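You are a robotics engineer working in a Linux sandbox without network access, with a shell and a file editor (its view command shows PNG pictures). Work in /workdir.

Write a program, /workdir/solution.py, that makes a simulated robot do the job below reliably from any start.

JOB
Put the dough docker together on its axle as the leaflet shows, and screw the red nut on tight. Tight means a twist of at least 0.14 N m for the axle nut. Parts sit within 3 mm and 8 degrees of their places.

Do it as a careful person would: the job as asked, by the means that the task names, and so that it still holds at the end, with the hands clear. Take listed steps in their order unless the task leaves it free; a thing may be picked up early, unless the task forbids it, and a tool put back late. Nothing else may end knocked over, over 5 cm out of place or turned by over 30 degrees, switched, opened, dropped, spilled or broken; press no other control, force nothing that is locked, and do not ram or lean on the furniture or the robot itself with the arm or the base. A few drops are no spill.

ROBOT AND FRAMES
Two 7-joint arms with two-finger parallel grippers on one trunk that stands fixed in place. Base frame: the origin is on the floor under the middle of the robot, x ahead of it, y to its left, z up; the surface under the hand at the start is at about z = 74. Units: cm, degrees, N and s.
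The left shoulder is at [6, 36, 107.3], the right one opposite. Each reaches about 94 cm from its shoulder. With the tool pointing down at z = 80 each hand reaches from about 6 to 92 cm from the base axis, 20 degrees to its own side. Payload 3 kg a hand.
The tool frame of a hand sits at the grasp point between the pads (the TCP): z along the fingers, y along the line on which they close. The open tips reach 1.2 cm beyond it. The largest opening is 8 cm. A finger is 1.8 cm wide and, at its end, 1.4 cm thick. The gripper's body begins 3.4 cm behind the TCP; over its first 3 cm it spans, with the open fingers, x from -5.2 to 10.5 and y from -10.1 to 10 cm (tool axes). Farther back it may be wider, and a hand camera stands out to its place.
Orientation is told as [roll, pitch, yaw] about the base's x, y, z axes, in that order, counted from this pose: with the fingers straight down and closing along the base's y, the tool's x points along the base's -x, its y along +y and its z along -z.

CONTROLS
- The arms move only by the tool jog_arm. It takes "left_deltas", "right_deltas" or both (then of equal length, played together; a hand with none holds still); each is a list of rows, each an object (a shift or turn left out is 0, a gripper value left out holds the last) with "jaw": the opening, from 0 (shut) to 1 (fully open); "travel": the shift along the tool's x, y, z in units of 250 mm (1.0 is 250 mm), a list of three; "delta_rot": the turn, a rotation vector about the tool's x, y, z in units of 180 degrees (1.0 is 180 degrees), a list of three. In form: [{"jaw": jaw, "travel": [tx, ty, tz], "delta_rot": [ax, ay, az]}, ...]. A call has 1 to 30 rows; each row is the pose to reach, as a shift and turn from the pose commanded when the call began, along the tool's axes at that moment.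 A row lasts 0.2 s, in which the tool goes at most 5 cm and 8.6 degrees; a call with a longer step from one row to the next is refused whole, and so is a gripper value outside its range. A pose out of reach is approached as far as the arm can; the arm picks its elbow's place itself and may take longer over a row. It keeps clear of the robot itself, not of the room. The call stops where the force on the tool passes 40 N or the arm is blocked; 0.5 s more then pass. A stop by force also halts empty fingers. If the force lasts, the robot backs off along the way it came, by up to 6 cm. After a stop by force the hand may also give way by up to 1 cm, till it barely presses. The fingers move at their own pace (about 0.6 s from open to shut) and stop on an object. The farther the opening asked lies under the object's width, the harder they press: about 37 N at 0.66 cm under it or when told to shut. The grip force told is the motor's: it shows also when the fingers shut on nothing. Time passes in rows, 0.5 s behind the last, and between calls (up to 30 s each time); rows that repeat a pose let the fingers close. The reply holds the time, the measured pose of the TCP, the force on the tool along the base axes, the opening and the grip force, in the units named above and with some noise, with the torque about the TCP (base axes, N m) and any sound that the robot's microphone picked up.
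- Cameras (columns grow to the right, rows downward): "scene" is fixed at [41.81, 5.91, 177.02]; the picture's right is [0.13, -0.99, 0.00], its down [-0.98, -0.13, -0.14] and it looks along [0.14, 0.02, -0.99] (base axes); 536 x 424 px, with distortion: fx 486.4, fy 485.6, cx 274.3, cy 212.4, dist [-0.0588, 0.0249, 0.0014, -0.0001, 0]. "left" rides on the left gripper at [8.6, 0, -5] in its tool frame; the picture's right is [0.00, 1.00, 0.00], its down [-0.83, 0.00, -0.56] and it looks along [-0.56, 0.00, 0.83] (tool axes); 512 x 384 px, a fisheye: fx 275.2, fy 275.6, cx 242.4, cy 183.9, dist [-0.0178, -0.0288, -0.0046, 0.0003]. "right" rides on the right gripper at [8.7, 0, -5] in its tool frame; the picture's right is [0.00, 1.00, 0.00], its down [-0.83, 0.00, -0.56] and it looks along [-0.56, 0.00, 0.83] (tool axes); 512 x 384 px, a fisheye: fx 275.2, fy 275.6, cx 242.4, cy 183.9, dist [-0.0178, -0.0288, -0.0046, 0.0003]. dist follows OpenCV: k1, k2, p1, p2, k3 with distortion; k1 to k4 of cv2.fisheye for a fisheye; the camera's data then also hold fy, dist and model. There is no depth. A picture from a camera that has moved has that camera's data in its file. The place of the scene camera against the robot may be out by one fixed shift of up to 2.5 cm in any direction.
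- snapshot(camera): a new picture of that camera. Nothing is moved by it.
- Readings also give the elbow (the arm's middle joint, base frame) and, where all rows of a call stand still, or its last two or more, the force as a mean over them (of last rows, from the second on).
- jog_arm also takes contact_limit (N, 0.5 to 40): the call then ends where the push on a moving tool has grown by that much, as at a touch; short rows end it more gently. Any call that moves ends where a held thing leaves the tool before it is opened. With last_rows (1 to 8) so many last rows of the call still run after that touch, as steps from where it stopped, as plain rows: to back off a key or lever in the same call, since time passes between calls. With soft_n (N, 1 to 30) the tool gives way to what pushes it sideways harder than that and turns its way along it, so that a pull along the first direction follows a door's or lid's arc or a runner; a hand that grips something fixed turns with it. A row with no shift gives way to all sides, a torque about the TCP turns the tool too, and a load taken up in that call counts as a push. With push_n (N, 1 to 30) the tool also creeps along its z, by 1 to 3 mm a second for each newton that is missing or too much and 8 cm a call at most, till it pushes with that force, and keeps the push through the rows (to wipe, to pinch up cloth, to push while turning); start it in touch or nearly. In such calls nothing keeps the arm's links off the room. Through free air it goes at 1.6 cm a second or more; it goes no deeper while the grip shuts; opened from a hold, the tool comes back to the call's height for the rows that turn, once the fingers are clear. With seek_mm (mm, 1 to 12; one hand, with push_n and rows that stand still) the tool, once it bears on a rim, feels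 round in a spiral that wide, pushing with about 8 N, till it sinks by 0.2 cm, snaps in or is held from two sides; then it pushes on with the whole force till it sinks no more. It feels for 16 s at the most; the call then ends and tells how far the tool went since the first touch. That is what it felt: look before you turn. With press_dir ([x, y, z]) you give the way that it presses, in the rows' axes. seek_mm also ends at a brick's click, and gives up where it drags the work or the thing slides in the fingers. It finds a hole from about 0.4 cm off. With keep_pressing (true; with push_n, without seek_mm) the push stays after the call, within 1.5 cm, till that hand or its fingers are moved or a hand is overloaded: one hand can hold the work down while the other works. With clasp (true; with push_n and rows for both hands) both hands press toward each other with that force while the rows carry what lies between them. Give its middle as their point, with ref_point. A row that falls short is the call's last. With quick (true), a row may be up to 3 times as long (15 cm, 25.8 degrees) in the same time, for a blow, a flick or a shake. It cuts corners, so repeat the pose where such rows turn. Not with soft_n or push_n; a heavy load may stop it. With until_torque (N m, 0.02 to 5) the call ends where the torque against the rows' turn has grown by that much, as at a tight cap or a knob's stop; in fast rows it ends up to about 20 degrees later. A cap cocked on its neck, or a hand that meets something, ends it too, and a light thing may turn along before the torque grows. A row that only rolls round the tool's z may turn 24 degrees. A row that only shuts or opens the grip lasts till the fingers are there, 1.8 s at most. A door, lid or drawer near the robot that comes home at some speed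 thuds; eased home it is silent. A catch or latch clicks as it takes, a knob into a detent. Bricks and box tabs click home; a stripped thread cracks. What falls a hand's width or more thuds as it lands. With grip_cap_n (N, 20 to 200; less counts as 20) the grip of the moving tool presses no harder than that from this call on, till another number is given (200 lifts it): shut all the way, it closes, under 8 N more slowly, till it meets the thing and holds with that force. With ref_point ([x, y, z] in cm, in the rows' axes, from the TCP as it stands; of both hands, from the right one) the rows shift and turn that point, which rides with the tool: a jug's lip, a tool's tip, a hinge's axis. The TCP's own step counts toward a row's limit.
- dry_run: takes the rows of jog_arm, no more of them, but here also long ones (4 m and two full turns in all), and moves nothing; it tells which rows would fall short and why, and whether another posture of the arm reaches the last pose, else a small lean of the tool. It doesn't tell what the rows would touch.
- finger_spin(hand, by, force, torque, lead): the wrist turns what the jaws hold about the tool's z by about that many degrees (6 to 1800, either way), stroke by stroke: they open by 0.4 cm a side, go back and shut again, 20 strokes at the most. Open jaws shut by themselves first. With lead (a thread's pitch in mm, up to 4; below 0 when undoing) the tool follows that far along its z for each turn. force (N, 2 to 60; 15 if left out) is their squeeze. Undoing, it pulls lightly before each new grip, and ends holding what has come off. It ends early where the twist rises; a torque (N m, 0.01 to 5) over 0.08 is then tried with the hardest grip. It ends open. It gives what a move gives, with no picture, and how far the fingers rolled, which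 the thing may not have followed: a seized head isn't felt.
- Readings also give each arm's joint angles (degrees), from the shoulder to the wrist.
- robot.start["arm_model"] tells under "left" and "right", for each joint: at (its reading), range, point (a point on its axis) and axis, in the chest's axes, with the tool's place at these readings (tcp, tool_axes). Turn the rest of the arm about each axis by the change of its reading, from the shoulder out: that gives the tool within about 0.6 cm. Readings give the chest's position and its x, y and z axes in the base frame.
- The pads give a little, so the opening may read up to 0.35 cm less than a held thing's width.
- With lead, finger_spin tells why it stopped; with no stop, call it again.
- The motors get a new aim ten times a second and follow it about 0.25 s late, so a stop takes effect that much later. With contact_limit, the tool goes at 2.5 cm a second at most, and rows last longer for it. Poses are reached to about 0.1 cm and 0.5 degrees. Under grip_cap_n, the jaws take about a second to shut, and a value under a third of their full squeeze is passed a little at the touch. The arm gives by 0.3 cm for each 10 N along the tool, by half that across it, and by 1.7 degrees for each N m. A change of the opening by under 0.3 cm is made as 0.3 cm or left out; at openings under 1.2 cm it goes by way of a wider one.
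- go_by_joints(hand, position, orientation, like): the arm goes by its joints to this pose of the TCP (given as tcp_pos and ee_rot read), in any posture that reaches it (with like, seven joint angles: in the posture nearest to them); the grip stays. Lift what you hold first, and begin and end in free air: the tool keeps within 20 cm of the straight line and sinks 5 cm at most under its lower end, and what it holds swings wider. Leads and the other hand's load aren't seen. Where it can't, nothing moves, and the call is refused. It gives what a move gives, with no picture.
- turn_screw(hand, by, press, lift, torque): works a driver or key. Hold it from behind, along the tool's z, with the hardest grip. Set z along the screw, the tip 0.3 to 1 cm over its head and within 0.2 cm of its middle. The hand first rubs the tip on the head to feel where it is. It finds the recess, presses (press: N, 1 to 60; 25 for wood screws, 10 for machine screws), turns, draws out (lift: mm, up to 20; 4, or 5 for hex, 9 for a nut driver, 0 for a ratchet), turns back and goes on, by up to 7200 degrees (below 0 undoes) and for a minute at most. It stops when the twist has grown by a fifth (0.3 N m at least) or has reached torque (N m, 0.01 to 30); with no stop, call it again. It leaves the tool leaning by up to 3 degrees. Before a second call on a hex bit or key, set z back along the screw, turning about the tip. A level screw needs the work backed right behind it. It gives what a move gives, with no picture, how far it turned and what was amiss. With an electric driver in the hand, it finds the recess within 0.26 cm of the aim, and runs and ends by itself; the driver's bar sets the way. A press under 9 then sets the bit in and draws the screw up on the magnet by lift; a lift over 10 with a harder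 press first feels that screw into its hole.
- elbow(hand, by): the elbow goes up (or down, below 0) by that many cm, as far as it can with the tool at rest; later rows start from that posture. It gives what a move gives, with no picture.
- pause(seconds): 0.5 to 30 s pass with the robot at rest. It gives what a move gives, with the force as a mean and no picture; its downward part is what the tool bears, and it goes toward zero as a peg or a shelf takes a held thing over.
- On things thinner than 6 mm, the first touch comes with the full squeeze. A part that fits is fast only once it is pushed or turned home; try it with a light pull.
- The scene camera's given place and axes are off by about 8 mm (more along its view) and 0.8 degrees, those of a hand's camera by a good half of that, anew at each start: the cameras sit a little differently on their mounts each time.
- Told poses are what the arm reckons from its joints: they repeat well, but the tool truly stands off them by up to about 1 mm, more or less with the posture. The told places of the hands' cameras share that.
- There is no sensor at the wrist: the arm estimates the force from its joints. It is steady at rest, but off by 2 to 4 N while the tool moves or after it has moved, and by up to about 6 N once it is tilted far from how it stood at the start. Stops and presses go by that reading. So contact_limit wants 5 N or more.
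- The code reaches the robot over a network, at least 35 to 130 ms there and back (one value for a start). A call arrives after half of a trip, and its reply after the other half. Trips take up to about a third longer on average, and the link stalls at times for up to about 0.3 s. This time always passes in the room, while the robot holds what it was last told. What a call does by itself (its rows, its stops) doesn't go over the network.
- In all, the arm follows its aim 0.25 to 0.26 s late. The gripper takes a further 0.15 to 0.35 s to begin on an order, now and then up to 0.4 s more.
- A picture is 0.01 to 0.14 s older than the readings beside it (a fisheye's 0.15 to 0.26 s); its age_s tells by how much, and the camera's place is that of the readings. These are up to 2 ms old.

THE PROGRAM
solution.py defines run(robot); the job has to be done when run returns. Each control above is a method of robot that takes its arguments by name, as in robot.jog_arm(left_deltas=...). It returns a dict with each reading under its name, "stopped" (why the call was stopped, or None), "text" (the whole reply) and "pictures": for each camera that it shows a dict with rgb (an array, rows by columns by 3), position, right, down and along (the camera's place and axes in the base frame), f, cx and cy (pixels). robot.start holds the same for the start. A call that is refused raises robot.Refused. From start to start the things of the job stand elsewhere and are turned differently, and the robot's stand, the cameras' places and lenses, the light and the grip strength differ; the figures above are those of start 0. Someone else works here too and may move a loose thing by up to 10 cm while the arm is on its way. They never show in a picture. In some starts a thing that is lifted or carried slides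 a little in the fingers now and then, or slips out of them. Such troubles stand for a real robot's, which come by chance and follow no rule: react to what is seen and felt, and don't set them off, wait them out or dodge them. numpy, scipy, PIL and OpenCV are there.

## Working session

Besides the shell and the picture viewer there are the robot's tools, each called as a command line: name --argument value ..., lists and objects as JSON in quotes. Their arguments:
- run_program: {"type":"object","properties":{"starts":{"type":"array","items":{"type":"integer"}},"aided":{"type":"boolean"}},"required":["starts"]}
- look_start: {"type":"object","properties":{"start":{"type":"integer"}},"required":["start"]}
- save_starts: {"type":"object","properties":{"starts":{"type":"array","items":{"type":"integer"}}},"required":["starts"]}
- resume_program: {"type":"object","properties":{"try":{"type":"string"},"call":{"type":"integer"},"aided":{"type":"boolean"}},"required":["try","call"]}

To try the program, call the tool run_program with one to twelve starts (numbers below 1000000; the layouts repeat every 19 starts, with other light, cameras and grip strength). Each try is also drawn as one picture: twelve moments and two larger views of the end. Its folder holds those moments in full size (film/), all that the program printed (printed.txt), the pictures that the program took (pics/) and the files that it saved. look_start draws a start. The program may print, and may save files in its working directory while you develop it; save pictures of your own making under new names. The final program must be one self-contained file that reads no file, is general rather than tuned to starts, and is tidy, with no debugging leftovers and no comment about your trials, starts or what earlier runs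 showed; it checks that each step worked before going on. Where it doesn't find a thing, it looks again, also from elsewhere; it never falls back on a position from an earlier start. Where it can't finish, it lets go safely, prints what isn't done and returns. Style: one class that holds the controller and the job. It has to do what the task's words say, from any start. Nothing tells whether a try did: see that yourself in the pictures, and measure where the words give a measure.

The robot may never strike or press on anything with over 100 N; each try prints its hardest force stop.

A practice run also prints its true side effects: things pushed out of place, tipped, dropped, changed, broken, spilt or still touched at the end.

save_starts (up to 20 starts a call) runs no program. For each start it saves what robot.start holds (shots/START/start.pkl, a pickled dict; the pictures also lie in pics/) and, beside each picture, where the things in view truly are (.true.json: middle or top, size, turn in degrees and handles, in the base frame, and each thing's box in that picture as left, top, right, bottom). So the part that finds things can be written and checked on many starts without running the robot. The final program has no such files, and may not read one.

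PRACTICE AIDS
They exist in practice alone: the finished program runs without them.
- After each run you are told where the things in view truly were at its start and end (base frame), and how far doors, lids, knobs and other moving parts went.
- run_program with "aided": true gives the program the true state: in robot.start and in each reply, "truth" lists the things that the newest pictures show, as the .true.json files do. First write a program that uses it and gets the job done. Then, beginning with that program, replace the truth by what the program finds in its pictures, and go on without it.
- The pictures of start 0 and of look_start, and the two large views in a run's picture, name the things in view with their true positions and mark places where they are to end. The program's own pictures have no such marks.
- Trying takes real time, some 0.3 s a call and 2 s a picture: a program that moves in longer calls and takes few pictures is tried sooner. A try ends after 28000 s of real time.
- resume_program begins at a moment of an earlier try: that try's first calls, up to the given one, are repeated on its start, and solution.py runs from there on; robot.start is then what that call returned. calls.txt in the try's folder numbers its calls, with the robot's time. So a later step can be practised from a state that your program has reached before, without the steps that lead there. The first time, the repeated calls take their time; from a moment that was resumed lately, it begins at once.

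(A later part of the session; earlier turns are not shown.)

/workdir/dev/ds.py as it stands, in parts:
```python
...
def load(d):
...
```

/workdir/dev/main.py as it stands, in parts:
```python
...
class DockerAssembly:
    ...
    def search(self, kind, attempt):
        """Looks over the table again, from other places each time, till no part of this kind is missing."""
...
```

resume_program --try "runs/032_start302" --call 403 --aided true

```text
start 302: the program ran to its end; ended at 567 s after 25 calls; force stops 0; side effects: dd wheel0 is still touched; picture: runs/033_start302/film.png
truly, at the start (base frame, cm): end disc middle [65.3, 17.8, 74.4], turned -137.0 degrees; pin wheel middle [62.6, 26.0, 74.6], turned 105.0 degrees; wheel spacer middle [54.7, 1.9, 74.5], turned 11.0 degrees; pin wheel middle [35.1, 10.9, 74.6], turned -175.0 degrees; pin wheel middle [53.9, 23.9, 74.6], turned 171.0 degrees; wheel spacer middle [44.0, 4.0, 74.5], turned -158.0 degrees; pin wheel middle [60.9, 36.4, 74.6], turned -38.0 degrees; wheel spacer middle [68.5, -17.1, 74.5], turned 34.0 degrees; pin wheel middle [75.0, 31.5, 74.6], turned 154.0 degrees; end disc middle [74.4, -12.6, 74.4], turned -73.0 degrees; axle nut middle [76.0, 3.4, 74.9], turned 40.0 degrees; docker frame middle [63.3, -1.4, 82.8], turned -90.0 degrees; stone spring middle [55.3, -31.5, 74.8], turned -90.0 degrees
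truly, at the end (base frame, cm): end disc middle [65.3, 17.8, 74.4], turned -137.0 degrees; pin wheel middle [63.5, 5.9, 92.3], turned 135.0 degrees; wheel spacer middle [54.7, 1.9, 74.5], turned 11.0 degrees; pin wheel middle [63.3, 6.7, 82.7], turned 104.0 degrees; wheel spacer middle [63.3, 6.7, 83.8], turned -76.0 degrees; pin wheel middle [63.3, 6.8, 78.3], turned -179.0 degrees; pin wheel middle [60.9, 36.4, 74.6], turned -38.0 degrees; pin wheel middle [63.3, 6.8, 80.5], turned 169.0 degrees; end disc middle [63.3, 6.8, 77.3], turned -96.0 degrees; axle nut middle [76.0, 3.4, 74.9], turned 40.0 degrees; docker frame middle [63.3, -0.7, 83.0], turned -90.0 degrees; dough docker leaflet middle [92.7, -1.6, 87.3], turned -91.0 degrees; stone casing middle [63.8, -38.5, 76.6], turned -90.0 degrees; stone spring middle [55.3, -31.5, 74.8], turned -90.0 degrees; bed stone middle [55.3, -38.5, 74.8], turned -90.0 degrees; crank washer middle [62.3, -31.5, 74.2], turned -90.0 degrees
after lower [63.44  6.2  89.44  0.2  -0.1 ] 3.73 [('pin wheel', [63.5, 5.8, 88.3], 14), ('wheel spacer', [63.4, 5.9, 83.5], 1), ('docker frame', [63.4, -1.4, 82.8], 1), ('dough docker leaflet', [92.7, -1.6, 87.3], 0)]
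after feel [63.28  6.28 89.1   0.2   0.2 ] 3.71 [('pin wheel', [63.3, 5.9, 88.0], 14), ('wheel spacer', [63.3, 5.9, 83.4], 0), ('docker frame', [63.3, -1.4, 82.8], 0), ('dough docker leaflet', [92.7, -1.6, 87.3], 0)]
after lower 2 [63.47  6.3  89.04  0.2   0.  ] 3.72 [('pin wheel', [63.5, 5.9, 88.0], 13), ('wheel spacer', [63.4, 5.9, 83.5], 1), ('docker frame', [63.4, -1.4, 82.8], 1), ('dough docker leaflet', [92.7, -1.6, 87.3], 0)]
up [63.47  6.3  89.6   0.2   0.  ] 3.72 [('pin wheel', [63.5, 5.9, 88.5], 15), ('wheel spacer', [63.5, 6.0, 83.9], 2), ('docker frame', [63.4, -1.3, 83.0], 2), ('dough docker leaflet', [92.7, -1.6, 87.3], 0)]
up [63.38  6.21 90.24  0.1  -0.1 ] 3.71 [('pin wheel', [63.5, 5.8, 89.2], 15), ('pin wheel', [63.4, 6.3, 83.5], 5), ('wheel spacer', [63.4, 6.2, 84.6], 5), ('docker frame', [63.3, -1.0, 83.3], 5), ('dough docker leaflet', [92.7, -1.6, 87.3], 0)]
up [63.48  6.39 91.31  0.3   0.1 ] 3.71 [('pin wheel', [63.5, 6.0, 90.2], 15), ('pin wheel', [63.4, 6.6, 83.3], 4), ('wheel spacer', [63.4, 6.5, 84.4], 4), ('docker frame', [63.4, -0.8, 83.2], 4), ('dough docker leaflet', [92.7, -1.6, 87.3], 0)]
up [63.48  6.39 92.2   0.3   0.1 ] 3.71 [('pin wheel', [63.5, 5.9, 91.1], 14), ('wheel spacer', [63.3, 6.7, 83.8], 1), ('docker frame', [63.3, -0.7, 83.0], 1), ('dough docker leaflet', [92.7, -1.6, 87.3], 0)]
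up [63.48  6.39 93.4   0.3   0.1 ] 3.71 [('pin wheel', [63.5, 5.9, 92.3], 14), ('wheel spacer', [63.3, 6.7, 83.8], 1), ('docker frame', [63.3, -0.7, 83.0], 1), ('dough docker leaflet', [92.7, -1.6, 87.3], 0)]
```

```bash
cd /workdir; grep -h HELD runs/0*/log.txt | wc -l; python - <<'E'
import glob,re,numpy as np
for f in sorted(glob.glob('runs/0*/log.txt')):
    for l in open(f):
        if 'HELD' in l:
            m=re.search(r'HELD (.*) centre-tcp \[(.*)\] tilt (\S+) w (\S+)',l)
            if not m: continue
            d=np.array(m[2].split(),float); nom={'pin wheel':-.85,'end disc':-1.05,'wheel spacer':-.95,'axle nut':-.55}[m[1]]
            t=float(m[3]) if m[3]!='None' else 0; t=min(t,180-t)
            if np.hypot(*d[:2])>.2 or abs(d[2]-nom)>.2 or t>3: print(f[5:18],l.strip()[:130])
E
python - <<'E'
import glob,pickle,numpy as np
# width changes while holding (any run)
n=0
for f in sorted(glob.glob('/workdir/runs/0*/readings.pkl')):
    try: R=pickle.load(open(f,'rb'))
    except Exception: continue
    n+=1
    last={}
    for c,name,h,kw,r in R:
        if f'{h}_grip_width' not in r or name in('finger_spin',): last={}; continue
        w,g=r[f'{h}_grip_width'],r[f'{h}_grip_force']
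        if h in last and last[h][1]>8 and g>8 and abs(w-last[h][0])>.06 and last[h][0]>.6:
            print(f[14:27],c,name,h,last[h][0],'->',w,last[h][2],r[f'{h}_tcp_pos'],(r['stopped'] or '')[-60:])
        last[h]=(w,g,r[f'{h}_tcp_pos'])
print(n)
E
```

```text
715
019_start100/ 107   147.4     HELD end disc centre-tcp [ 0.34 -0.05 -1.  ] tilt 0 w 3.29
019_start100/ 156   215.1     HELD wheel spacer centre-tcp [ 0.14 -0.15 -0.9 ] tilt 0 w 1.75
019_start102/ 116   160.1     HELD end disc centre-tcp [ 0.22 -0.   -1.  ] tilt 0 w 3.27
019_start102/ 309   425.5     HELD wheel spacer centre-tcp [ 0.37  0.11 -0.8 ] tilt 0 w 1.73
019_start103/ 177   248.6     HELD pin wheel centre-tcp [-0.2  -0.04 -0.8 ] tilt 1 w 4.71
019_start103/ 286   403.1     HELD wheel spacer centre-tcp [ 0.2  -0.03 -0.8 ] tilt 1 w 1.79
019_start103/ 355   500.5     HELD axle nut centre-tcp [ 0.1   0.06 -0.8 ] tilt 1 w 2.70
019_start104/ 178   225.7     HELD pin wheel centre-tcp [ 0.15  0.2  -0.8 ] tilt 1 w 4.71
019_start104/ 398   534.2     HELD end disc centre-tcp [ 0.14 -0.1  -0.8 ] tilt 0 w 3.21
019_start104/ 442   599.4     HELD axle nut centre-tcp [ 0.05  0.1  -0.8 ] tilt 0 w 2.68
019_start105/ 267   384.4     HELD pin wheel centre-tcp [-0.11 -0.06 -1.  ] tilt 6 w 4.70
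019_start105/ 593   851.3     HELD axle nut centre-tcp [-0.07  0.04 -0.8 ] tilt 1 w 2.70
019_start107/ 260   344.3     HELD pin wheel centre-tcp [-0.25 -0.06 -0.7 ] tilt 1 w 4.72
019_start107/ 327   433.2     HELD end disc centre-tcp [ 0.29 -0.01 -1.  ] tilt 0 w 3.21
019_start107/ 374   506.5     HELD axle nut centre-tcp [ 0.05  0.04 -0.8 ] tilt 0 w 2.69
019_start110/ 178   233.8     HELD pin wheel centre-tcp [-0.04  0.01 -0.8 ] tilt 4 w 4.72
019_start110/ 202   265.7     HELD wheel spacer centre-tcp [ 0.24 -0.07 -0.8 ] tilt 0 w 1.76
019_start110/ 268   355.2     HELD pin wheel centre-tcp [-0.04 -0.09 -0.9 ] tilt 5 w 4.72
019_start110/ 408   555.9     HELD end disc centre-tcp [ 0.34 -0.07 -0.9 ] tilt 0 w 3.28
019_start110/ 430   582.9     HELD axle nut centre-tcp [ 0.14 -0.07 -0.8 ] tilt 0 w 2.66
019_start112/ 233   306.0     HELD pin wheel centre-tcp [-0.2  -0.07 -0.7 ] tilt 0 w 4.73
019_start112/ 361   486.6     HELD pin wheel centre-tcp [-0.2  -0.17 -0.9 ] tilt 4 w 4.73
019_start112/ 402   537.9     HELD axle nut centre-tcp [-0.1  -0.07 -0.9 ] tilt 1 w 2.70
019_start96/l 300   409.3     HELD pin wheel centre-tcp [-0.25 -0.07 -0.7 ] tilt 1 w 4.73
019_start98/l 108   150.9     HELD end disc centre-tcp [ 0.3   0.04 -1.  ] tilt 0 w 3.27
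019_start98/l 261   366.8     HELD wheel spacer centre-tcp [-0.29  0.07 -0.8 ] tilt 0 w 1.75
019_start98/l 387   537.2     HELD axle nut centre-tcp [-0.    0.04 -0.9 ] tilt 1 w 2.66
019_start99/l 126   168.9     HELD pin wheel centre-tcp [ 0.09 -0.02 -0.5 ] tilt 1 w 4.74
021_start100/ 163   209.0     HELD end disc centre-tcp [ 0.21 -0.06 -1.  ] tilt 1 w 3.27
021_start100/ 532   694.1     HELD pin wheel centre-tcp [ 0.11 -0.06 -1.  ] tilt 176 w 4.71
021_start100/ 752   977.8     HELD axle nut centre-tcp [ 0.15  0.08 -0.9 ] tilt 0 w 2.68
021_start102/ 227   278.2     HELD wheel spacer centre-tcp [ 0.3  -0.11 -1.1 ] tilt 0 w 1.76
021_start102/ 323   390.5     HELD pin wheel centre-tcp [ 0.27  0.02 -0.8 ] tilt 1 w 4.70
021_start102/ 614   755.5     HELD axle nut centre-tcp [ 0.2  -0.01 -0.9 ] tilt 1 w 2.70
021_start106/ 631   784.3     HELD axle nut centre-tcp [ 0.02 -0.08 -0.8 ] tilt 0 w 2.68
021_start107/ 322   389.9     HELD pin wheel centre-tcp [-0.39  0.07 -0.9 ] tilt 1 w 4.72
021_start107/ 430   521.8     HELD wheel spacer centre-tcp [-0.2  -0.01 -0.8 ] tilt 0 w 1.76
021_start107/ 618   779.0     HELD axle nut centre-tcp [ 0.01 -0.03 -0.9 ] tilt 1 w 2.69
021_start108/ 191   233.9     HELD pin wheel centre-tcp [-0.21 -0.01 -0.8 ] tilt 1 w 4.73
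021_start109/ 183   218.1     HELD pin wheel centre-tcp [-0.29 -0.03 -0.8 ] tilt 1 w 4.72
021_start109/ 214   264.3     HELD wheel spacer centre-tcp [-0.19  0.07 -1.  ] tilt 0 w 1.78
021_start109/ 308   388.1     HELD pin wheel centre-tcp [-0.24  0.02 -0.8 ] tilt 6 w 4.73
021_start109/ 637   827.6     HELD axle nut centre-tcp [-0.04  0.02 -0.9 ] tilt 0 w 2.72
021_start111/ 240   303.4     HELD wheel spacer centre-tcp [-0.26 -0.05 -1.  ] tilt 1 w 1.80
021_start111/ 269   339.0     HELD pin wheel centre-tcp [-0.26  0.05 -0.8 ] tilt 1 w 4.73
021_start111/ 607   784.5     HELD end disc centre-tcp [-0.26 -0.05 -1.1 ] tilt 1 w 3.26
021_start111/ 629   809.0     HELD axle nut centre-tcp [-0.16 -0.05 -0.9 ] tilt 1 w 2.69
021_start113/ 394   491.2     HELD pin wheel centre-tcp [-0.23 -0.05 -0.8 ] tilt 1 w 4.71
021_start113/ 461   587.4     HELD wheel spacer centre-tcp [-0.21  0.05 -1.07] tilt 0 w 1.82
021_start113/ 566   712.1     HELD axle nut centre-tcp [ 0.01  0.04 -0.9 ] tilt 0 w 2.74
021_start96/l 547   673.2     HELD axle nut centre-tcp [-0.13  0.01 -0.9 ] tilt 0 w 2.67
021_start99/l 560   676.2     HELD axle nut centre-tcp [-0.09  0.05 -0.9 ] tilt 1 w 2.69
023_start119/ 199   267.1     HELD pin wheel centre-tcp [ 0.22  0.05 -0.9 ] tilt 1 w 4.73
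024_start100/ 473   620.5     HELD wheel spacer centre-tcp [ 0.27 -0.07 -0.9 ] tilt 1 w 1.77
024_start107/ 454   566.8     HELD pin wheel centre-tcp [-0.21 -0.02 -0.8 ] tilt 0 w 4.72
024_start107/ 485   615.2     HELD end disc centre-tcp [ 0.19  0.08 -1.1 ] tilt 0 w 3.21
024_start108/ 362   471.8     HELD pin wheel centre-tcp [-0.21  0.01 -0.8 ] tilt 0 w 4.73
024_start108/ 427   549.1     HELD pin wheel centre-tcp [-0.19  0.09 -0.7 ] tilt 1 w 4.73
024_start111/ 264   341.4     HELD pin wheel centre-tcp [-0.24  0.05 -0.6 ] tilt 0 w 4.73
024_start111/ 421   548.2     HELD pin wheel centre-tcp [-0.34 -0.05 -0.8 ] tilt 1 w 4.73
024_start111/ 693   936.9     HELD end disc centre-tcp [-0.24 -0.05 -1.1 ] tilt 0 w 3.26
024_start112/ 538   698.2     HELD end disc centre-tcp [ 0.01  0.03 -1.4 ] tilt 0 w 3.20
024_start95/l 321   393.4     HELD pin wheel centre-tcp [ 0.16 -0.15 -0.7 ] tilt 1 w 4.69
025_start100/ 409   594.6     HELD pin wheel centre-tcp [-0.04 -0.12 -0.9 ] tilt 5 w 4.71
025_start197/ 371   509.2     HELD wheel spacer centre-tcp [ 0.15 -0.16 -1.  ] tilt 0 w 1.73
025_start201/ 490   745.9     HELD pin wheel centre-tcp [-0.03 -0.11 -0.9 ] tilt 4 w 4.74
025_start201/ 669   995.1     HELD pin wheel centre-tcp [-0.03 -0.01 -0.8 ] tilt 4 w 4.74
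025_start201/ 776  1157.8     HELD axle nut centre-tcp [ 0.07  0.09 -0.9 ] tilt 0 w 2.67
025_start202/ 214   363.0     HELD end disc centre-tcp [-0.21 -0.11 -1.2 ] tilt 0 w 3.18
025_start202/ 249   410.4     HELD pin wheel centre-tcp [-0.24 -0.12 -0.8 ] tilt 1 w 4.72
025_start202/ 374   585.8     HELD pin wheel centre-tcp [-0.24 -0.02 -0.8 ] tilt 1 w 4.72
025_start202/ 569   859.5     HELD pin wheel centre-tcp [-0.21  0.09 -0.8 ] tilt 0 w 4.72
025_start205/ 292   429.2     HELD pin wheel centre-tcp [-0.24 -0.06 -0.9 ] tilt 0 w 4.72
025_start205/ 546   763.6     HELD end disc centre-tcp [-0.23  0.06 -1.1 ] tilt 0 w 3.29
025_start208/ 401   569.3     HELD pin wheel centre-tcp [ 0.2   0.03 -0.8 ] tilt 0 w 4.74
025_start208/ 534   735.9     HELD pin wheel centre-tcp [ 0.2   0.03 -0.8 ] tilt 0 w 4.74
025_start96/l 381   542.6     HELD wheel spacer centre-tcp [ 0.21  0.09 -0.9 ] tilt 0 w 1.80
027_start100/ 284   428.7     HELD end disc centre-tcp [ 0.26 -0.05 -1.  ] tilt 0 w 3.27
027_start100/ 545   783.7     HELD pin wheel centre-tcp [ 0.06 -0.05 -0.9 ] tilt 175 w 4.71
027_start108/ 271   394.3     HELD wheel spacer centre-tcp [-0.2 -0.1 -1. ] tilt 0 w 1.82
027_start112/ 519   710.4     HELD pin wheel centre-tcp [-0.01 -0.07 -0.9 ] tilt 6 w 4.73
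027_start112/ 688   941.2     HELD pin wheel centre-tcp [ 0.01 -0.08 -1.1 ] tilt 5 w 4.73
027_start203/ 374   545.6     HELD pin wheel centre-tcp [-0.3  -0.06 -1.  ] tilt 0 w 4.72
027_start219/ 213   324.4     HELD pin wheel centre-tcp [-0.2   0.06 -0.8 ] tilt 1 w 4.69
027_start219/ 416   605.1     HELD pin wheel centre-tcp [-0.3   0.06 -0.8 ] tilt 1 w 4.69
027_start219/ 559   802.8     HELD pin wheel centre-tcp [-0.2   0.06 -0.9 ] tilt 0 w 4.69
027_start96/l 404   552.7     HELD pin wheel centre-tcp [-0.26  0.02 -0.8 ] tilt 1 w 4.73
028_start104/ 580   777.1     HELD pin wheel centre-tcp [ 0.07  0.2  -0.9 ] tilt 0 w 4.71
028_start104/ 698   944.8     HELD pin wheel centre-tcp [-0.01 -0.01 -1.  ] tilt 6 w 4.71
028_start104/ 773  1076.7     HELD end disc centre-tcp [ 0.27  0.1  -1.1 ] tilt 1 w 3.23
028_start104/ 883  1214.6       HELD axle nut centre-tcp [-0.03  0.1  -0.3 ] tilt 0 w 2.71
028_start109/ 216   300.5     HELD end disc centre-tcp [-0.23 -0.06 -1.1 ] tilt 0 w 3.21
028_start109/ 323   435.0     HELD pin wheel centre-tcp [-0.23  0.05 -0.8 ] tilt 1 w 4.72
028_start109/ 485   633.2     HELD pin wheel centre-tcp [-0.03 -0.06 -0.9 ] tilt 4 w 4.73
028_start109/ 674   895.7     HELD pin wheel centre-tcp [-0.23 -0.06 -0.8 ] tilt 1 w 4.72
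028_start109/ 1009  1338.2       HELD axle nut centre-tcp [-0.03  0.04 -0.2 ] tilt 0 w 2.72
028_start111/ 161   231.2     HELD end disc centre-tcp [-0.25  0.06 -0.9 ] tilt 0 w 3.26
028_start111/ 331   451.1     HELD pin wheel centre-tcp [-0.25 -0.04 -0.8 ] tilt 1 w 4.73
028_start111/ 917  1226.5       HELD axle nut centre-tcp [-0.  -0.  -0.3] tilt 0 w 2.69
028_start207/ 651   868.3     HELD pin wheel centre-tcp [-0.2  -0.09 -0.9 ] tilt 1 w 4.73
028_start207/ 980  1306.1       HELD axle nut centre-tcp [-0.    0.01 -0.3 ] tilt 0 w 2.69
028_start95/l 884  1173.0       HELD axle nut centre-tcp [ 0.25 -0.04 -0.3 ] tilt 0 w 2.64
028_start98/l 589   890.2     HELD pin wheel centre-tcp [-0.2 -0.1 -0.9] tilt 0 w 4.71
028_start98/l 651  1022.1     HELD pin wheel centre-tcp [-0.8 -0.   0.1] tilt 8 w 4.67
028_start99/l 730   944.9       HELD axle nut centre-tcp [ 0.08  0.04 -0.3 ] tilt 0 w 2.69
029_start102/ 1021  1413.2       HELD axle nut centre-tcp [ 0.08  0.02 -0.3 ] tilt 0 w 2.70
029_start103/ 468   675.6     HELD wheel spacer centre-tcp [ 0.24 -0.05 -0.9 ] tilt 0 w 1.73
029_start110/ 425   582.2     HELD pin wheel centre-tcp [ 0.03  0.03 -0.9 ] tilt 5 w 4.72
029_start110/ 862  1154.5       HELD axle nut centre-tcp [ 0.07  0.02 -0.3 ] tilt 0 w 2.68
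029_start113/ 830  1129.7     HELD pin wheel centre-tcp [-0.22 -0.07 -1.  ] tilt 0 w 4.75
029_start97/l 305   466.0     HELD pin wheel centre-tcp [-0.27 -0.05 -0.9 ] tilt 1 w 4.74
029_start98/l 261   381.4     HELD pin wheel centre-tcp [-0.2  0.1 -0.8] tilt 0 w 4.71
019_start100/ 153 jog_arm right 1.81 -> 1.75 [64.68, -17.49, 95.36] [73.2, 1.02, 95.3] 
021_start111/ 437 jog_arm right 4.73 -> 0.0 [68.8, -15.6, 88.04] [71.22, -23.05, 88.04] ng left the tool; the commanded pose is now the measured one
021_start111/ 456 jog_arm right 4.83 -> 4.76 [84.69, -31.09, 88.03] [68.69, -15.61, 88.12] 
024_start100/ 277 jog_arm right 1.81 -> 1.75 [66.31, -9.31, 94.87] [73.21, 1.06, 94.94] 
024_start100/ 307 jog_arm left 4.71 -> 0.0 [55.97, 12.31, 83.42] [64.49, 6.6, 83.46] ng left the tool; the commanded pose is now the measured one
024_start111/ 293 jog_arm right 1.7 -> 0.0 [73.52, -5.02, 83.39] [73.56, -5.11, 93.97] ng left the tool; the commanded pose is now the measured one
025_start201/ 517 jog_arm right 1.83 -> 1.77 [68.33, -20.14, 75.48] [68.25, -20.09, 83.43] 
026_start209/ 647 jog_arm left 4.82 -> 4.19 [38.12, 3.27, 75.55] [38.07, 3.31, 79.52] 
026_start212/ 594 jog_arm left 4.2 -> 3.55 [37.7, 12.91, 75.59] [37.7, 12.86, 79.57] 
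026_start215/ 637 jog_arm left 3.63 -> 3.49 [56.54, 20.89, 75.94] [56.5, 20.82, 79.71] 
026_start223/ 789 jog_arm left 4.83 -> 4.22 [57.66, 25.64, 75.66] [57.65, 25.64, 79.59] 
027_start100/ 209 jog_arm right 4.22 -> 0.0 [84.69, -1.78, 75.57] [84.7, -1.79, 83.64] ng left the tool; the commanded pose is now the measured one
027_start100/ 346 jog_arm right 1.75 -> 0.0 [63.08, -5.64, 83.36] [63.06, -5.68, 83.4] ng left the tool; the commanded pose is now the measured one
027_start219/ 505 jog_arm left 4.69 -> 0.0 [74.36, 32.12, 84.94] [71.22, 22.79, 84.87] ng left the tool; the commanded pose is now the measured one
027_start219/ 552 jog_arm left 4.69 -> 4.79 [74.97, 24.67, 83.49] [74.97, 24.68, 89.5] 
027_start219/ 553 jog_arm left 4.79 -> 4.69 [74.97, 24.68, 89.5] [68.66, 15.7, 89.5] 
028_start104/ 724 jog_arm right 3.19 -> 0.0 [70.31, -7.05, 75.47] [70.32, -7.02, 83.48] ng left the tool; the commanded pose is now the measured one
028_start109/ 847 jog_arm right 4.72 -> 0.0 [68.82, -15.67, 88.07] [68.88, -15.59, 88.11] ng left the tool; the commanded pose is now the measured one
029_start98/r 223 jog_arm left 1.75 -> 1.67 [63.54, 0.94, 89.56] [62.99, 1.01, 86.02] d from two sides; the commanded pose is now the measured one
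032_start303/ 540 jog_arm right 3.3 -> 3.2 [54.42, 0.01, 83.46] [54.37, 0.05, 94.92] 
032_start307/ 161 jog_arm left 3.2 -> 0.0 [67.37, 11.72, 94.97] [63.44, 1.09, 94.86] ng left the tool; the commanded pose is now the measured one
93
```

```bash
cd /workdir; grep -B7 "thread_on False" runs/0[12]*/log.txt runs/03[01]*/log.txt runs/032_start30[013-9]/log.txt | grep -v holds | cut -c1-220 | head -60; echo; echo first stops; grep -h -A1 "> thread_on" runs/0*/log.txt | grep "! jog_arm" | sed 's/.*pos \[//' | awk '{print substr($3,1,4)}' | sort | uniq -c | tr '\n' ';'; grep -h -A2 "> thread_on" runs/0*/log.txt | grep -c "> thread_on"
```

```text
runs/028_start98/log.txt- 333   464.8     ! jog_arm left row 6 (left hand): the force on the tool changed by as much as was asked pos [62.39 1.00 90.80] w 4.71 {}
runs/028_start98/log.txt- 333   464.8     = lower left 86.60 15 -> 4.20
runs/028_start98/log.txt- 334   482.0     ! jog_arm left  pos [62.60 1.52 90.86] w 4.71 {'the left tool went since the first touch': [0.18, 0.51, 0.05]}
runs/028_start98/log.txt- 335   483.4     = feel_for_axle left -> -0.06
runs/028_start98/log.txt- 336   484.6     ! jog_arm left row 2 (left hand): the force on the tool changed by as much as was asked pos [62.50 1.15 90.73] w 4.71 {}
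runs/028_start98/log.txt- 336   484.6     = lower left 86.60 15 -> 4.13
runs/028_start98/log.txt: 336   484.6   < thread_on False
--
runs/028_start98/log.txt- 412   581.4     ! jog_arm left row 6 (left hand): the force on the tool changed by as much as was asked pos [62.39 0.98 90.76] w 4.71 {}
runs/028_start98/log.txt- 412   581.4     = lower left 86.60 15 -> 4.16
runs/028_start98/log.txt- 413   598.6     ! jog_arm left  pos [61.83 0.76 90.70] w 4.71 {'the left tool went since the first touch': [-0.55, -0.18, -0.03]}
runs/028_start98/log.txt- 414   599.8     = feel_for_axle left -> 0.06
runs/028_start98/log.txt- 415   601.1     ! jog_arm left row 3 (left hand): the force on the tool changed by as much as was asked pos [62.30 1.07 90.70] w 4.71 {}
runs/028_start98/log.txt- 415   601.1     = lower left 86.60 15 -> 4.10
runs/028_start98/log.txt: 415   601.1   < thread_on False
--
runs/028_start98/log.txt- 447   642.9     ! jog_arm left row 6 (left hand): the force on the tool changed by as much as was asked pos [62.44 1.06 90.74] w 4.71 {}
runs/028_start98/log.txt- 447   642.9     = lower left 86.60 15 -> 4.14
runs/028_start98/log.txt- 448   660.1     ! jog_arm left  pos [62.71 1.53 90.78] w 4.71 {'the left tool went since the first touch': [0.26, 0.53, 0.06]}
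runs/028_start98/log.txt- 449   661.5     = feel_for_axle left -> -0.04
runs/028_start98/log.txt- 450   662.8     ! jog_arm left row 2 (left hand): the force on the tool changed by as much as was asked pos [62.48 1.02 90.71] w 4.71 {}
runs/028_start98/log.txt- 450   662.8     = lower left 86.60 15 -> 4.11
runs/028_start98/log.txt: 450   662.8   < thread_on False
--
runs/028_start98/log.txt- 482   705.7     ! jog_arm left row 7 (left hand): the force on the tool changed by as much as was asked pos [62.41 0.98 90.75] w 4.71 {}
runs/028_start98/log.txt- 482   705.7     = lower left 86.60 15 -> 4.15
runs/028_start98/log.txt- 483   722.9     ! jog_arm left  pos [61.88 1.02 90.73] w 4.71 {'the left tool went since the first touch': [-0.5, 0.04, -0.01]}
runs/028_start98/log.txt- 484   724.0     = feel_for_axle left -> 0.02
runs/028_start98/log.txt- 485   725.4     ! jog_arm left row 3 (left hand): the force on the tool changed by as much as was asked pos [62.29 1.05 90.70] w 4.71 {}
runs/028_start98/log.txt- 485   725.4     = lower left 86.60 15 -> 4.10
runs/028_start98/log.txt: 485   725.4   < thread_on False
--
runs/028_start98/log.txt- 518   768.5     ! jog_arm left row 7 (left hand): the force on the tool changed by as much as was asked pos [62.37 0.99 90.75] w 4.71 {}
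runs/028_start98/log.txt- 518   768.5     = lower left 86.60 15 -> 4.15
runs/028_start98/log.txt- 519   785.7     ! jog_arm left  pos [61.74 0.99 90.72] w 4.71 {'the left tool went since the first touch': [-0.56, 0.0, -0.01]}
runs/028_start98/log.txt- 520   786.9     = feel_for_axle left -> 0.03
runs/028_start98/log.txt- 521   788.2     ! jog_arm left row 3 (left hand): the force on the tool changed by as much as was asked pos [62.32 1.05 90.69] w 4.71 {}
runs/028_start98/log.txt- 521   788.2     = lower left 86.60 15 -> 4.09
runs/028_start98/log.txt: 521   788.2   < thread_on False
--
runs/028_start98/log.txt- 553   829.5     ! jog_arm left row 7 (left hand): the force on the tool changed by as much as was asked pos [62.39 0.92 90.75] w 4.71 {}
runs/028_start98/log.txt- 553   829.5     = lower left 86.60 15 -> 4.15
runs/028_start98/log.txt- 554   846.7     ! jog_arm left  pos [62.00 1.15 90.71] w 4.71 {'the left tool went since the first touch': [-0.41, 0.21, 0.0]}
runs/028_start98/log.txt- 555   847.7     = feel_for_axle left -> 0.04
runs/028_start98/log.txt- 556   849.0     ! jog_arm left row 3 (left hand): the force on the tool changed by as much as was asked pos [62.30 1.14 90.69] w 4.71 {}
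runs/028_start98/log.txt- 556   849.0     = lower left 86.60 15 -> 4.09
runs/028_start98/log.txt: 556   849.0   < thread_on False
--
runs/028_start98/log.txt- 590   892.5     ! jog_arm left row 6 (left hand): the force on the tool changed by as much as was asked pos [62.36 0.91 90.75] w 4.71 {}
runs/028_start98/log.txt- 590   892.5     = lower left 86.60 15 -> 4.15
runs/028_start98/log.txt- 591   909.7     ! jog_arm left  pos [61.80 0.91 90.75] w 4.71 {'the left tool went since the first touch': [-0.53, 0.0, 0.0]}
runs/028_start98/log.txt- 592   910.9     = feel_for_axle left -> 0.00
runs/028_start98/log.txt- 593   912.2     ! jog_arm left row 2 (left hand): the force on the tool changed by as much as was asked pos [62.26 1.05 90.71] w 4.71 {}
runs/028_start98/log.txt- 593   912.2     = lower left 86.60 15 -> 4.11
runs/028_start98/log.txt: 593   912.2   < thread_on False
--
runs/028_start98/log.txt- 885  1314.0     ! jog_arm left row 6 (left hand): the force on the tool changed by as much as was asked pos [62.44 1.06 90.77] w 4.71 {}
runs/028_start98/log.txt- 885  1314.0     = lower left 86.60 15 -> 4.17
runs/028_start98/log.txt- 886  1331.2     ! jog_arm left  pos [62.30 1.57 90.77] w 4.71 {'the left tool went since the first touch': [-0.07, 0.49, 0.01]}
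runs/028_start98/log.txt- 887  1332.4     = feel_for_axle left -> 0.00

first stops
     17 86.5;      9 86.6;      2 87.5;      1 87.6;      3 88.7;      1 89.4;      1 89.6;      1 90.7;      5 91.1;      1 91.2;820
```

```bash
cd /workdir; python - <<'E'
import glob,re,collections
rows=[]
for f in sorted(glob.glob('runs/0*/log.txt')):
    L=open(f).read().split('\n')
    for i,l in enumerate(L):
        if '> thread_on' in l:
            blk=[]
            for m in L[i+1:]:
                if '< thread_on' in m: break
                blk.append(m)
            st=[re.search(r'pos \[(.*?)\] w (\S+)',m) for m in blk if '! jog_arm' in m]
            if st: rows.append((f[5:17],l.split()[0],l.split()[-1],[(s[1].split()[2],s[2]) for s in st],[m.split()[-1] for m in blk if '= lower' in m]))
print(len(rows))
for r in rows: print(*r)
E
```

```text
127
015_start101 87 disc [('86.56]', '3.30'), ('86.56]', '4.80'), ('93.40]', '4.80')] ['0.00']
015_start101 103 wheel [('86.54]', '4.73'), ('86.55]', '6.23'), ('93.37]', '6.23')] ['0.00']
015_start101 119 spacer [('86.56]', '1.77'), ('86.55]', '3.27'), ('93.40]', '3.27')] ['0.00']
015_start101 135 wheel [('86.58]', '4.74'), ('86.59]', '6.24'), ('93.39]', '6.24')] ['0.00']
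015_start101 151 spacer [('86.56]', '1.71'), ('86.57]', '3.20'), ('93.44]', '3.20')] ['0.00']
015_start101 167 wheel [('86.54]', '4.74'), ('86.54]', '6.24'), ('93.38]', '6.24')] ['0.00']
015_start101 185 spacer [('86.60]', '1.71'), ('86.61]', '3.30'), ('93.41]', '3.30')] ['0.00']
015_start101 203 wheel [('86.58]', '4.74'), ('86.59]', '6.24'), ('93.35]', '6.24')] ['0.00']
015_start101 221 spacer [('86.63]', '1.71'), ('86.63]', '3.21'), ('93.43]', '3.21')] ['0.00']
015_start101 237 wheel [('87.65]', '4.71'), ('87.65]', '6.21'), ('93.47]', '6.21')] ['0.00']
015_start101 255 disc [('88.75]', '3.27'), ('88.75]', '4.77'), ('93.39]', '4.77')] ['0.00']
015_start95/ 102 disc [('86.63]', '3.21'), ('86.62]', '4.71'), ('93.45]', '4.71')] ['0.00']
015_start95/ 118 wheel [('86.63]', '4.71'), ('86.63]', '6.21'), ('93.44]', '6.21')] ['0.00']
015_start95/ 134 spacer [('86.65]', '1.77'), ('86.65]', '3.27'), ('93.44]', '3.27')] ['0.00']
015_start95/ 150 wheel [('86.56]', '4.71'), ('86.57]', '6.21'), ('93.37]', '6.21')] ['0.00']
015_start95/ 166 spacer [('86.64]', '1.71'), ('86.64]', '3.21'), ('93.45]', '3.21')] ['0.00']
015_start95/ 184 wheel [('86.64]', '4.69'), ('86.64]', '6.19'), ('93.44]', '6.19')] ['0.00']
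015_start95/ 200 spacer [('90.70]', '1.79'), ('86.00]', '1.79'), ('86.56]', '1.79'), ('86.57]', '3.29'), ('93.41]', '3.29')] ['4.10']
015_start95/ 246 wheel [('86.57]', '4.71'), ('86.57]', '6.21'), ('93.31]', '6.21')] ['0.00']
015_start95/ 281 spacer [('86.62]', '1.79'), ('86.62]', '3.29'), ('93.47]', '3.29')] ['0.00']
015_start95/ 299 wheel [('87.57]', '4.71'), ('87.57]', '6.21'), ('93.39]', '6.21')] ['0.00']
015_start95/ 315 disc [('88.72]', '3.25'), ('88.72]', '4.73'), ('93.35]', '4.73')] ['0.00']
015_start97/ 81 disc [('86.56]', '3.22'), ('86.56]', '4.74'), ('93.39]', '4.74')] ['0.00']
015_start97/ 97 wheel [('86.53]', '4.74'), ('86.61]', '6.25'), ('93.42]', '6.25')] ['0.00']
015_start97/ 115 spacer [('86.60]', '1.81'), ('86.61]', '3.22'), ('93.34]', '3.22')] ['0.00']
015_start97/ 133 wheel [('86.56]', '4.74'), ('86.56]', '6.25'), ('93.32]', '6.25')] ['0.00']
015_start97/ 151 spacer [('86.57]', '1.74'), ('86.59]', '3.26'), ('93.33]', '3.26')] ['0.00']
015_start97/ 169 wheel [('86.54]', '4.74'), ('86.54]', '6.25'), ('93.34]', '6.25')] ['0.00']
015_start97/ 187 spacer [('86.56]', '1.74'), ('86.57]', '3.26'), ('93.43]', '3.26')] ['0.00']
015_start97/ 205 wheel [('86.57]', '4.74'), ('86.58]', '6.25'), ('93.34]', '6.25')] ['0.00']
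015_start97/ 241 spacer [('86.55]', '1.81'), ('86.56]', '3.22'), ('93.33]', '3.22')] ['0.00']
015_start97/ 276 wheel [('87.57]', '4.74'), ('87.58]', '6.25'), ('93.38]', '6.25')] ['0.00']
015_start97/ 311 disc [('88.75]', '3.26'), ('88.81]', '4.77'), ('93.31]', '4.77')] ['0.00']
019_start102 286 wheel [('89.42', '4.70'), ('85.99', '4.70')] ['2.82']
019_start105 185 spacer [('89.38', '1.80'), ('86.04', '1.80')] ['2.78']
019_start105 265 wheel [('88.32', '4.70'), ('87.25', '4.70')] ['1.72', '0.38']
019_start107 325 disc [('90.69', '3.21'), ('88.67', '3.21')] ['1.89']
019_start110 266 wheel [('86.36', '4.72')] ['0.40']
019_start110 406 disc [('88.66', '3.28')] ['0.65']
019_start112 359 wheel [('89.58', '4.73'), ('87.63', '4.73')] ['1.98', '0.00']
019_start96/ 145 disc [('86.69', '4.78')] ['0.00']
019_start96/ 298 wheel [('89.49', '4.73'), ('86.03', '4.73')] ['2.89']
019_start98/ 106 disc [('90.75', '3.27'), ('86.01', '3.27')] ['4.15']
019_start98/ 231 wheel [('89.33', '4.71'), ('86.03', '4.71')] ['2.73']
021_start100 161 disc [('86.68', '4.77')] ['0.00']
021_start102 161 disc [('86.66', '4.78')] ['0.00']
021_start106 177 disc [('86.63', '4.79')] ['0.00']
021_start107 147 disc [('86.64', '4.70')] ['0.00']
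021_start108 154 disc [('86.56', '4.75')] ['0.00']
021_start109 181 wheel [('90.69', '4.72'), ('86.03', '4.72')] ['4.09', '0.00']
021_start109 306 wheel [('85.95', '4.73')] ['0.50', '0.00']
021_start109 610 disc [('89.55', '3.21'), ('88.73', '3.21')] ['0.65', '0.00']
021_start111 164 disc [('86.58', '4.76')] ['0.00']
021_start111 238 spacer [('89.58', '1.80'), ('85.98', '1.80')] ['2.98', '0.00']
021_start113 155 disc [('86.50', '4.79')] ['0.00']
021_start96/ 156 disc [('86.60', '4.78')] ['0.00']
021_start96/ 514 disc [('88.69', '3.31')] ['0.58', '0.00']
021_start99/ 159 disc [('86.61', '4.74')] ['0.00']
021_start99/ 333 wheel [('89.46', '4.70'), ('85.98', '4.70')] ['2.86', '0.00']
023_start116 281 wheel [('89.48', '4.71'), ('85.96', '4.71')] ['2.88', '0.00']
023_start117 157 disc [('86.50', '4.77')] ['0.00']
024_start102 161 disc [('86.62', '4.78')] ['0.00']
024_start107 152 disc [('86.49', '4.70')] ['0.00']
024_start111 163 disc [('86.55', '4.79')] ['0.00']
024_start111 419 wheel [('86.33', '4.73')] ['0.54', '0.00']
024_start112 308 wheel [('89.48', '4.73'), ('85.94', '4.73')] ['2.88', '0.00']
024_start95/ 166 disc [('86.59', '4.71')] ['0.00']
024_start96/ 221 disc [('86.58', '4.76')] ['0.00']
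025_start197 369 spacer [('89.51', '1.70'), ('85.98', '1.70')] ['2.91', '0.00']
025_start201 256 disc [('86.57', '4.71')] ['0.00']
025_start203 194 disc [('89.51', '3.20'), ('85.98', '3.20')] ['2.91', '0.00']
025_start205 188 disc [('86.56', '4.79')] ['0.00']
025_start207 174 disc [('86.59', '4.73')] ['0.00']
025_start208 216 disc [('86.60', '4.77')] ['0.00']
027_start100 282 disc [('86.57', '4.77')] ['0.00']
027_start100 543 wheel [('86.00', '4.71')] ['0.40', '0.00']
027_start108 213 disc [('86.65', '4.79')] ['0.00']
027_start108 334 spacer [('89.50', '1.72'), ('86.03', '1.71')] ['2.90', '-0.38']
027_start112 161 disc [('86.47', '4.73')] ['0.00']
027_start112 517 wheel [('86.61', '4.73')] ['0.63', '0.00']
027_start112 686 wheel [('86.08', '4.73')] ['0.49', '0.00']
027_start197 179 disc [('89.61', '3.26'), ('85.96', '3.26')] ['3.01', '0.00']
027_start197 342 wheel [('89.50', '4.71'), ('85.98', '4.71')] ['2.90', '0.00']
027_start197 370 spacer [('89.52', '1.73'), ('85.95', '1.73')] ['2.92', '0.00']
027_start203 241 wheel [('89.48', '4.72'), ('85.97', '4.72')] ['2.88', '0.00']
027_start207 159 disc [('86.73', '4.70')] ['0.00']
027_start96/ 204 wheel [('89.63', '4.73'), ('86.06', '4.73')] ['3.03', '0.00']
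028_start104 696 wheel [('87.72', '4.73')] ['0.58', '0.00']
028_start111 159 disc [('86.58', '4.79')] ['0.00']
028_start207 179 disc [('86.68', '4.70')] ['0.00']
028_start98/ 330 wheel [('90.80', '4.71'), ('90.86', '4.71'), ('90.73', '4.71')] ['4.20', '4.13']
028_start98/ 409 wheel [('90.76', '4.71'), ('90.70', '4.71'), ('90.70', '4.71')] ['4.16', '4.10']
028_start98/ 444 wheel [('90.74', '4.71'), ('90.78', '4.71'), ('90.71', '4.71')] ['4.14', '4.11']
028_start98/ 479 wheel [('90.75', '4.71'), ('90.73', '4.71'), ('90.70', '4.71')] ['4.15', '4.10']
028_start98/ 515 wheel [('90.75', '4.71'), ('90.72', '4.71'), ('90.69', '4.71')] ['4.15', '4.09']
028_start98/ 550 wheel [('90.75', '4.71'), ('90.71', '4.71'), ('90.69', '4.71')] ['4.15', '4.09']
028_start98/ 587 wheel [('90.75', '4.71'), ('90.75', '4.71'), ('90.71', '4.71')] ['4.15', '4.11']
028_start98/ 882 wheel [('90.77', '4.71'), ('90.77', '4.71'), ('90.70', '4.71')] ['4.17', '4.10']
028_start98/ 1056 wheel [('90.75', '4.71'), ('90.75', '4.71'), ('90.71', '4.71')] ['4.15', '4.11']
028_start98/ 1094 wheel [('90.75', '4.71'), ('90.77', '4.71'), ('90.75', '4.71')] ['4.15', '4.15']
028_start98/ 1131 wheel [('90.76', '4.71'), ('90.80', '4.71'), ('90.74', '4.71')] ['4.16', '4.14']
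028_start98/ 1168 wheel [('90.72', '4.71'), ('90.68', '4.71'), ('90.41', '4.71')] ['4.12', '3.81']
028_start98/ 1207 wheel [('90.78', '4.71'), ('90.79', '4.71'), ('90.73', '4.71')] ['4.18', '4.13']
028_start98/ 1289 wheel [('90.74', '4.71'), ('90.78', '4.71'), ('90.74', '4.71')] ['4.14', '4.14']
028_start98/ 1325 wheel [('90.75', '4.71'), ('90.77', '4.71'), ('90.74', '4.71')] ['4.15', '4.14']
028_start98/ 1360 wheel [('90.80', '4.71'), ('90.81', '4.71'), ('90.74', '4.71')] ['4.20', '4.14']
028_start98/ 1397 wheel [('90.80', '4.71'), ('90.80', '4.71'), ('90.69', '4.71')] ['4.20', '4.09']
028_start98/ 1433 wheel [('90.75', '4.71'), ('90.82', '4.71'), ('90.73', '4.71')] ['4.15', '4.13']
028_start98/ 1468 wheel [('90.73', '4.71'), ('90.79', '4.71'), ('90.71', '4.71')] ['4.13', '4.11']
028_start98/ 1504 wheel [('90.76', '4.71'), ('90.75', '4.71'), ('90.71', '4.71')] ['4.16', '4.11']
028_start98/ 1539 wheel [('90.76', '4.71'), ('90.84', '4.71'), ('90.74', '4.71')] ['4.16', '4.14']
028_start99/ 234 disc [('86.56', '4.74')] ['0.00']
029_start102 187 disc [('86.65', '4.78')] ['0.00']
029_start113 212 disc [('86.54', '4.79')] ['0.00']
029_start98/ 219 spacer [('89.56', '1.75'), ('86.02', '1.67')] ['2.96', '0.00']
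032_start300 225 disc [('86.56', '4.80')] ['0.00']
032_start302 176 disc [('86.61', '4.78')] ['0.00']
032_start302 400 wheel [('89.43', '3.73'), ('89.09', '3.71'), ('89.12', '3.72')] ['2.83', '2.52']
032_start302 439 wheel [('91.13', '4.72'), ('91.18', '4.71'), ('91.12', '4.72')] ['4.53', '4.52']
032_start302 474 wheel [('91.16', '4.71'), ('91.19', '4.71'), ('91.16', '4.72')] ['4.56', '4.56']
032_start302 509 wheel [('91.25', '4.73'), ('91.26', '4.73'), ('91.22', '4.73')] ['4.65', '4.62']
032_start302 545 wheel [('91.18', '4.72'), ('91.18', '4.71'), ('91.18', '4.72')] ['4.58', '4.58']
032_start302 581 wheel [('91.18', '4.71'), ('91.18', '4.71'), ('91.13', '4.71')] ['4.58', '4.53']
032_start302 616 wheel [('91.10', '4.72'), ('85.65', '4.72')] ['4.50', '-0.59']
032_start303 218 disc [('86.72', '4.73')] ['0.00']
032_start306 190 disc [('86.60', '4.81')] ['0.00']
032_start307 645 wheel [('89.62', '4.71'), ('85.94', '4.71')] ['3.02', '0.00']
```

```bash
cd /workdir; ls dev tmp | head -120 | tr '\n' ' '; grep -l axviews dev/*.py; python - <<'E'
import pickle
D=pickle.load(open('/workdir/tmp/axviews.pkl','rb'))
print(type(D),len(D)); x=D[0] if isinstance(D,list) else list(D.items())[0]
print([type(y) for y in x], [y for y in x if not isinstance(y,list)])
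E
```

```text
dev: base.py base2.py ctl.py data.py debug.py ds.py ed.py elb.py lg.py main.py main_v1.py main_v2.py main_v3.py main_v4.py main_v5.py miss.py rd.py show.py slips.py sum.py t1.py t10.py t11.py t12.py t13.py t14.py t15.py t16.py t17.py t18.py t19.py t2.py t20.py t21.py t22.py t23.py t24.py t25.py t26.py t27.py t28.py t29.py t3.py t30.py t31.py t32.py t33.py t4.py t5.py t6.py t7.py t8.py t9.py vis.py vis0.py vis2.py vis3.py x1.py x2.py x3.py x4.py x5.py x6.py x7.py  tmp: A.pkl M0.pkl a.png askew.pkl axviews.pkl b.png cal.pkl cands.pkl det.pkl mont.py o1.txt o2.txt o3.txt ph.pkl dev/t27.py
dev/t28.py
<class 'list'> 144
[<class 'str'>, <class 'str'>, <class 'numpy.ndarray'>, <class 'numpy.ndarray'>, <class 'numpy.ndarray'>, <class 'list'>] ['017_start95', 'left', array([63.3,  1. ]), array([63.17,  1.12]), array([63.22,  0.95])]
```

```bash
cd /workdir; cat dev/t28.py; cat dev/t27.py
```

```text
import sys,pickle
sys.path.insert(0,'/workdir/dev')
from main import *
np.set_printoptions(precision=2,suppress=True,linewidth=200)
D=pickle.load(open('/workdir/tmp/axviews.pkl','rb'))
def smap(views,axle,mode,lo=6):
    offsets, heights = np.arange(-200, 201) / 100, np.linspace(THREAD_FOOT - lo, THREAD_FOOT - .3, 40)
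    shifts = lattice(offsets[80:-80:2], offsets[80:-80:2]); score=0
    for view in views:
        across = unit(axle - view.eye[:2])[::-1] * [-1, 1]
        strip = at_height(np.broadcast_to(axle + offsets[:, None] * across, (40, 401, 2)), heights[:, None])
        change = length(ndimage.gaussian_filter(tint_at(view, project(view, strip)), (1.5, 4, 0), order=(0, 1, 0)))
        k=39; L,R=np.roll(change,k,1),np.roll(change,-k,1)
        if mode=='old': p=(np.sqrt(L)+np.sqrt(R)).mean(0)
        elif mode=='geo': p=((L*R)**.25).mean(0)
        elif mode=='min': p=np.sqrt(np.minimum(L,R)).mean(0)
        elif mode=='log': p=(np.log(L+.001)+np.log(R+.001)).mean(0)
        elif mode=='sat': p=(L/(L+.005)*R/(R+.005)).mean(0)
        elif mode=='sat2': p=(L/(L+.01)*R/(R+.01)).mean(0)
        elif mode=='out':
            o=np.sqrt(np.roll(change,k+15,1))+np.sqrt(np.roll(change,-k-15,1)); p=(np.sqrt(L)+np.sqrt(R)-o).mean(0)
        elif mode=='satout':
            s=change/(change+.005); e=np.roll(s,k,1)*np.roll(s,-k,1); o=(np.roll(s,k+15,1)+np.roll(s,-k-15,1))/2; p=(e*(1-o)).mean(0)
        score+=np.interp(shifts@across,offsets,p)
    return shifts,score
for mode,lo in [('old',6),('min',6),('log',6),('sat',6),('out',6),('satout',6),('out',10),('satout',10)]:
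    E=[];Mg=[]
    for name,h,A,rough,est,views in D:
        sh,s=smap(views,rough,mode,lo); p=rough+sh; d=length(p-A)
        near=s[d<.35].max(); far=s[d>.5].max(); Mg.append((near-far)/(near-np.median(s))); E.append(p[d<.35][s[d<.35].argmax()]-A)
    E=np.array(E); print(mode,lo,'margin',np.percentile(Mg,[0,2,10,50]),'err',np.percentile(length(E),[50,90,97,100]),[D[i][:2] for i in np.argsort(Mg)[:2]],flush=True)
"""collect over-axle views"""
import sys,re,glob,pickle
sys.path.insert(0,'/workdir/dev')
from main import *
out=[]
for run in sorted(glob.glob('/workdir/runs/0*_start*')):
    try: log=open(run+'/log.txt').read(); P=pickle.load(open(run+'/pics.pkl','rb')); R=pickle.load(open(run+'/readings.pkl','rb'))
    except Exception: continue
    l=[x for x in log.split('\n') if ' axle {' in x and ' mount ' in x]
    if not l: continue
    l=l[0]; n0=int(l.split()[0])
    try: ax=eval(l.split(' axle ')[1].split(' mount ')[0],{'array':np.array}); mount=eval(l.split(' mount ')[1],{'array':np.array})
    except Exception: continue
    a=np.mean(list(ax.values()),0); A=np.array([round((a[0]-3.3)/5)*5+3.3,round((a[1]-1)/5)*5+1])
    rd={r[0]:r[4] for r in R}
    allv={h:[p[2] for p in P if p[0]<=n0 and p[1]==h] for h in SIDE}
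    for h in ax:
        ps=[p for p in P if p[0]<=n0 and p[1]==h][-4:]
        tcp=np.array(rd[ps[0][0]-1][f'{h}_tcp_pos'])
        if abs(tcp[2]-93.4)>.5: continue
        views=[make_view(h,p,mount[h]) for p in allv[h][-4:]]
        for v in views: v.brown=None
        out.append((run[14:],h,A,tcp[:2],ax[h],views[-4:]))
        print(run[14:],h,(tcp[:2]-A).round(2),(ax[h]-A).round(2),flush=True)
pickle.dump(out,open('/workdir/tmp/axviews.pkl','wb'))
```

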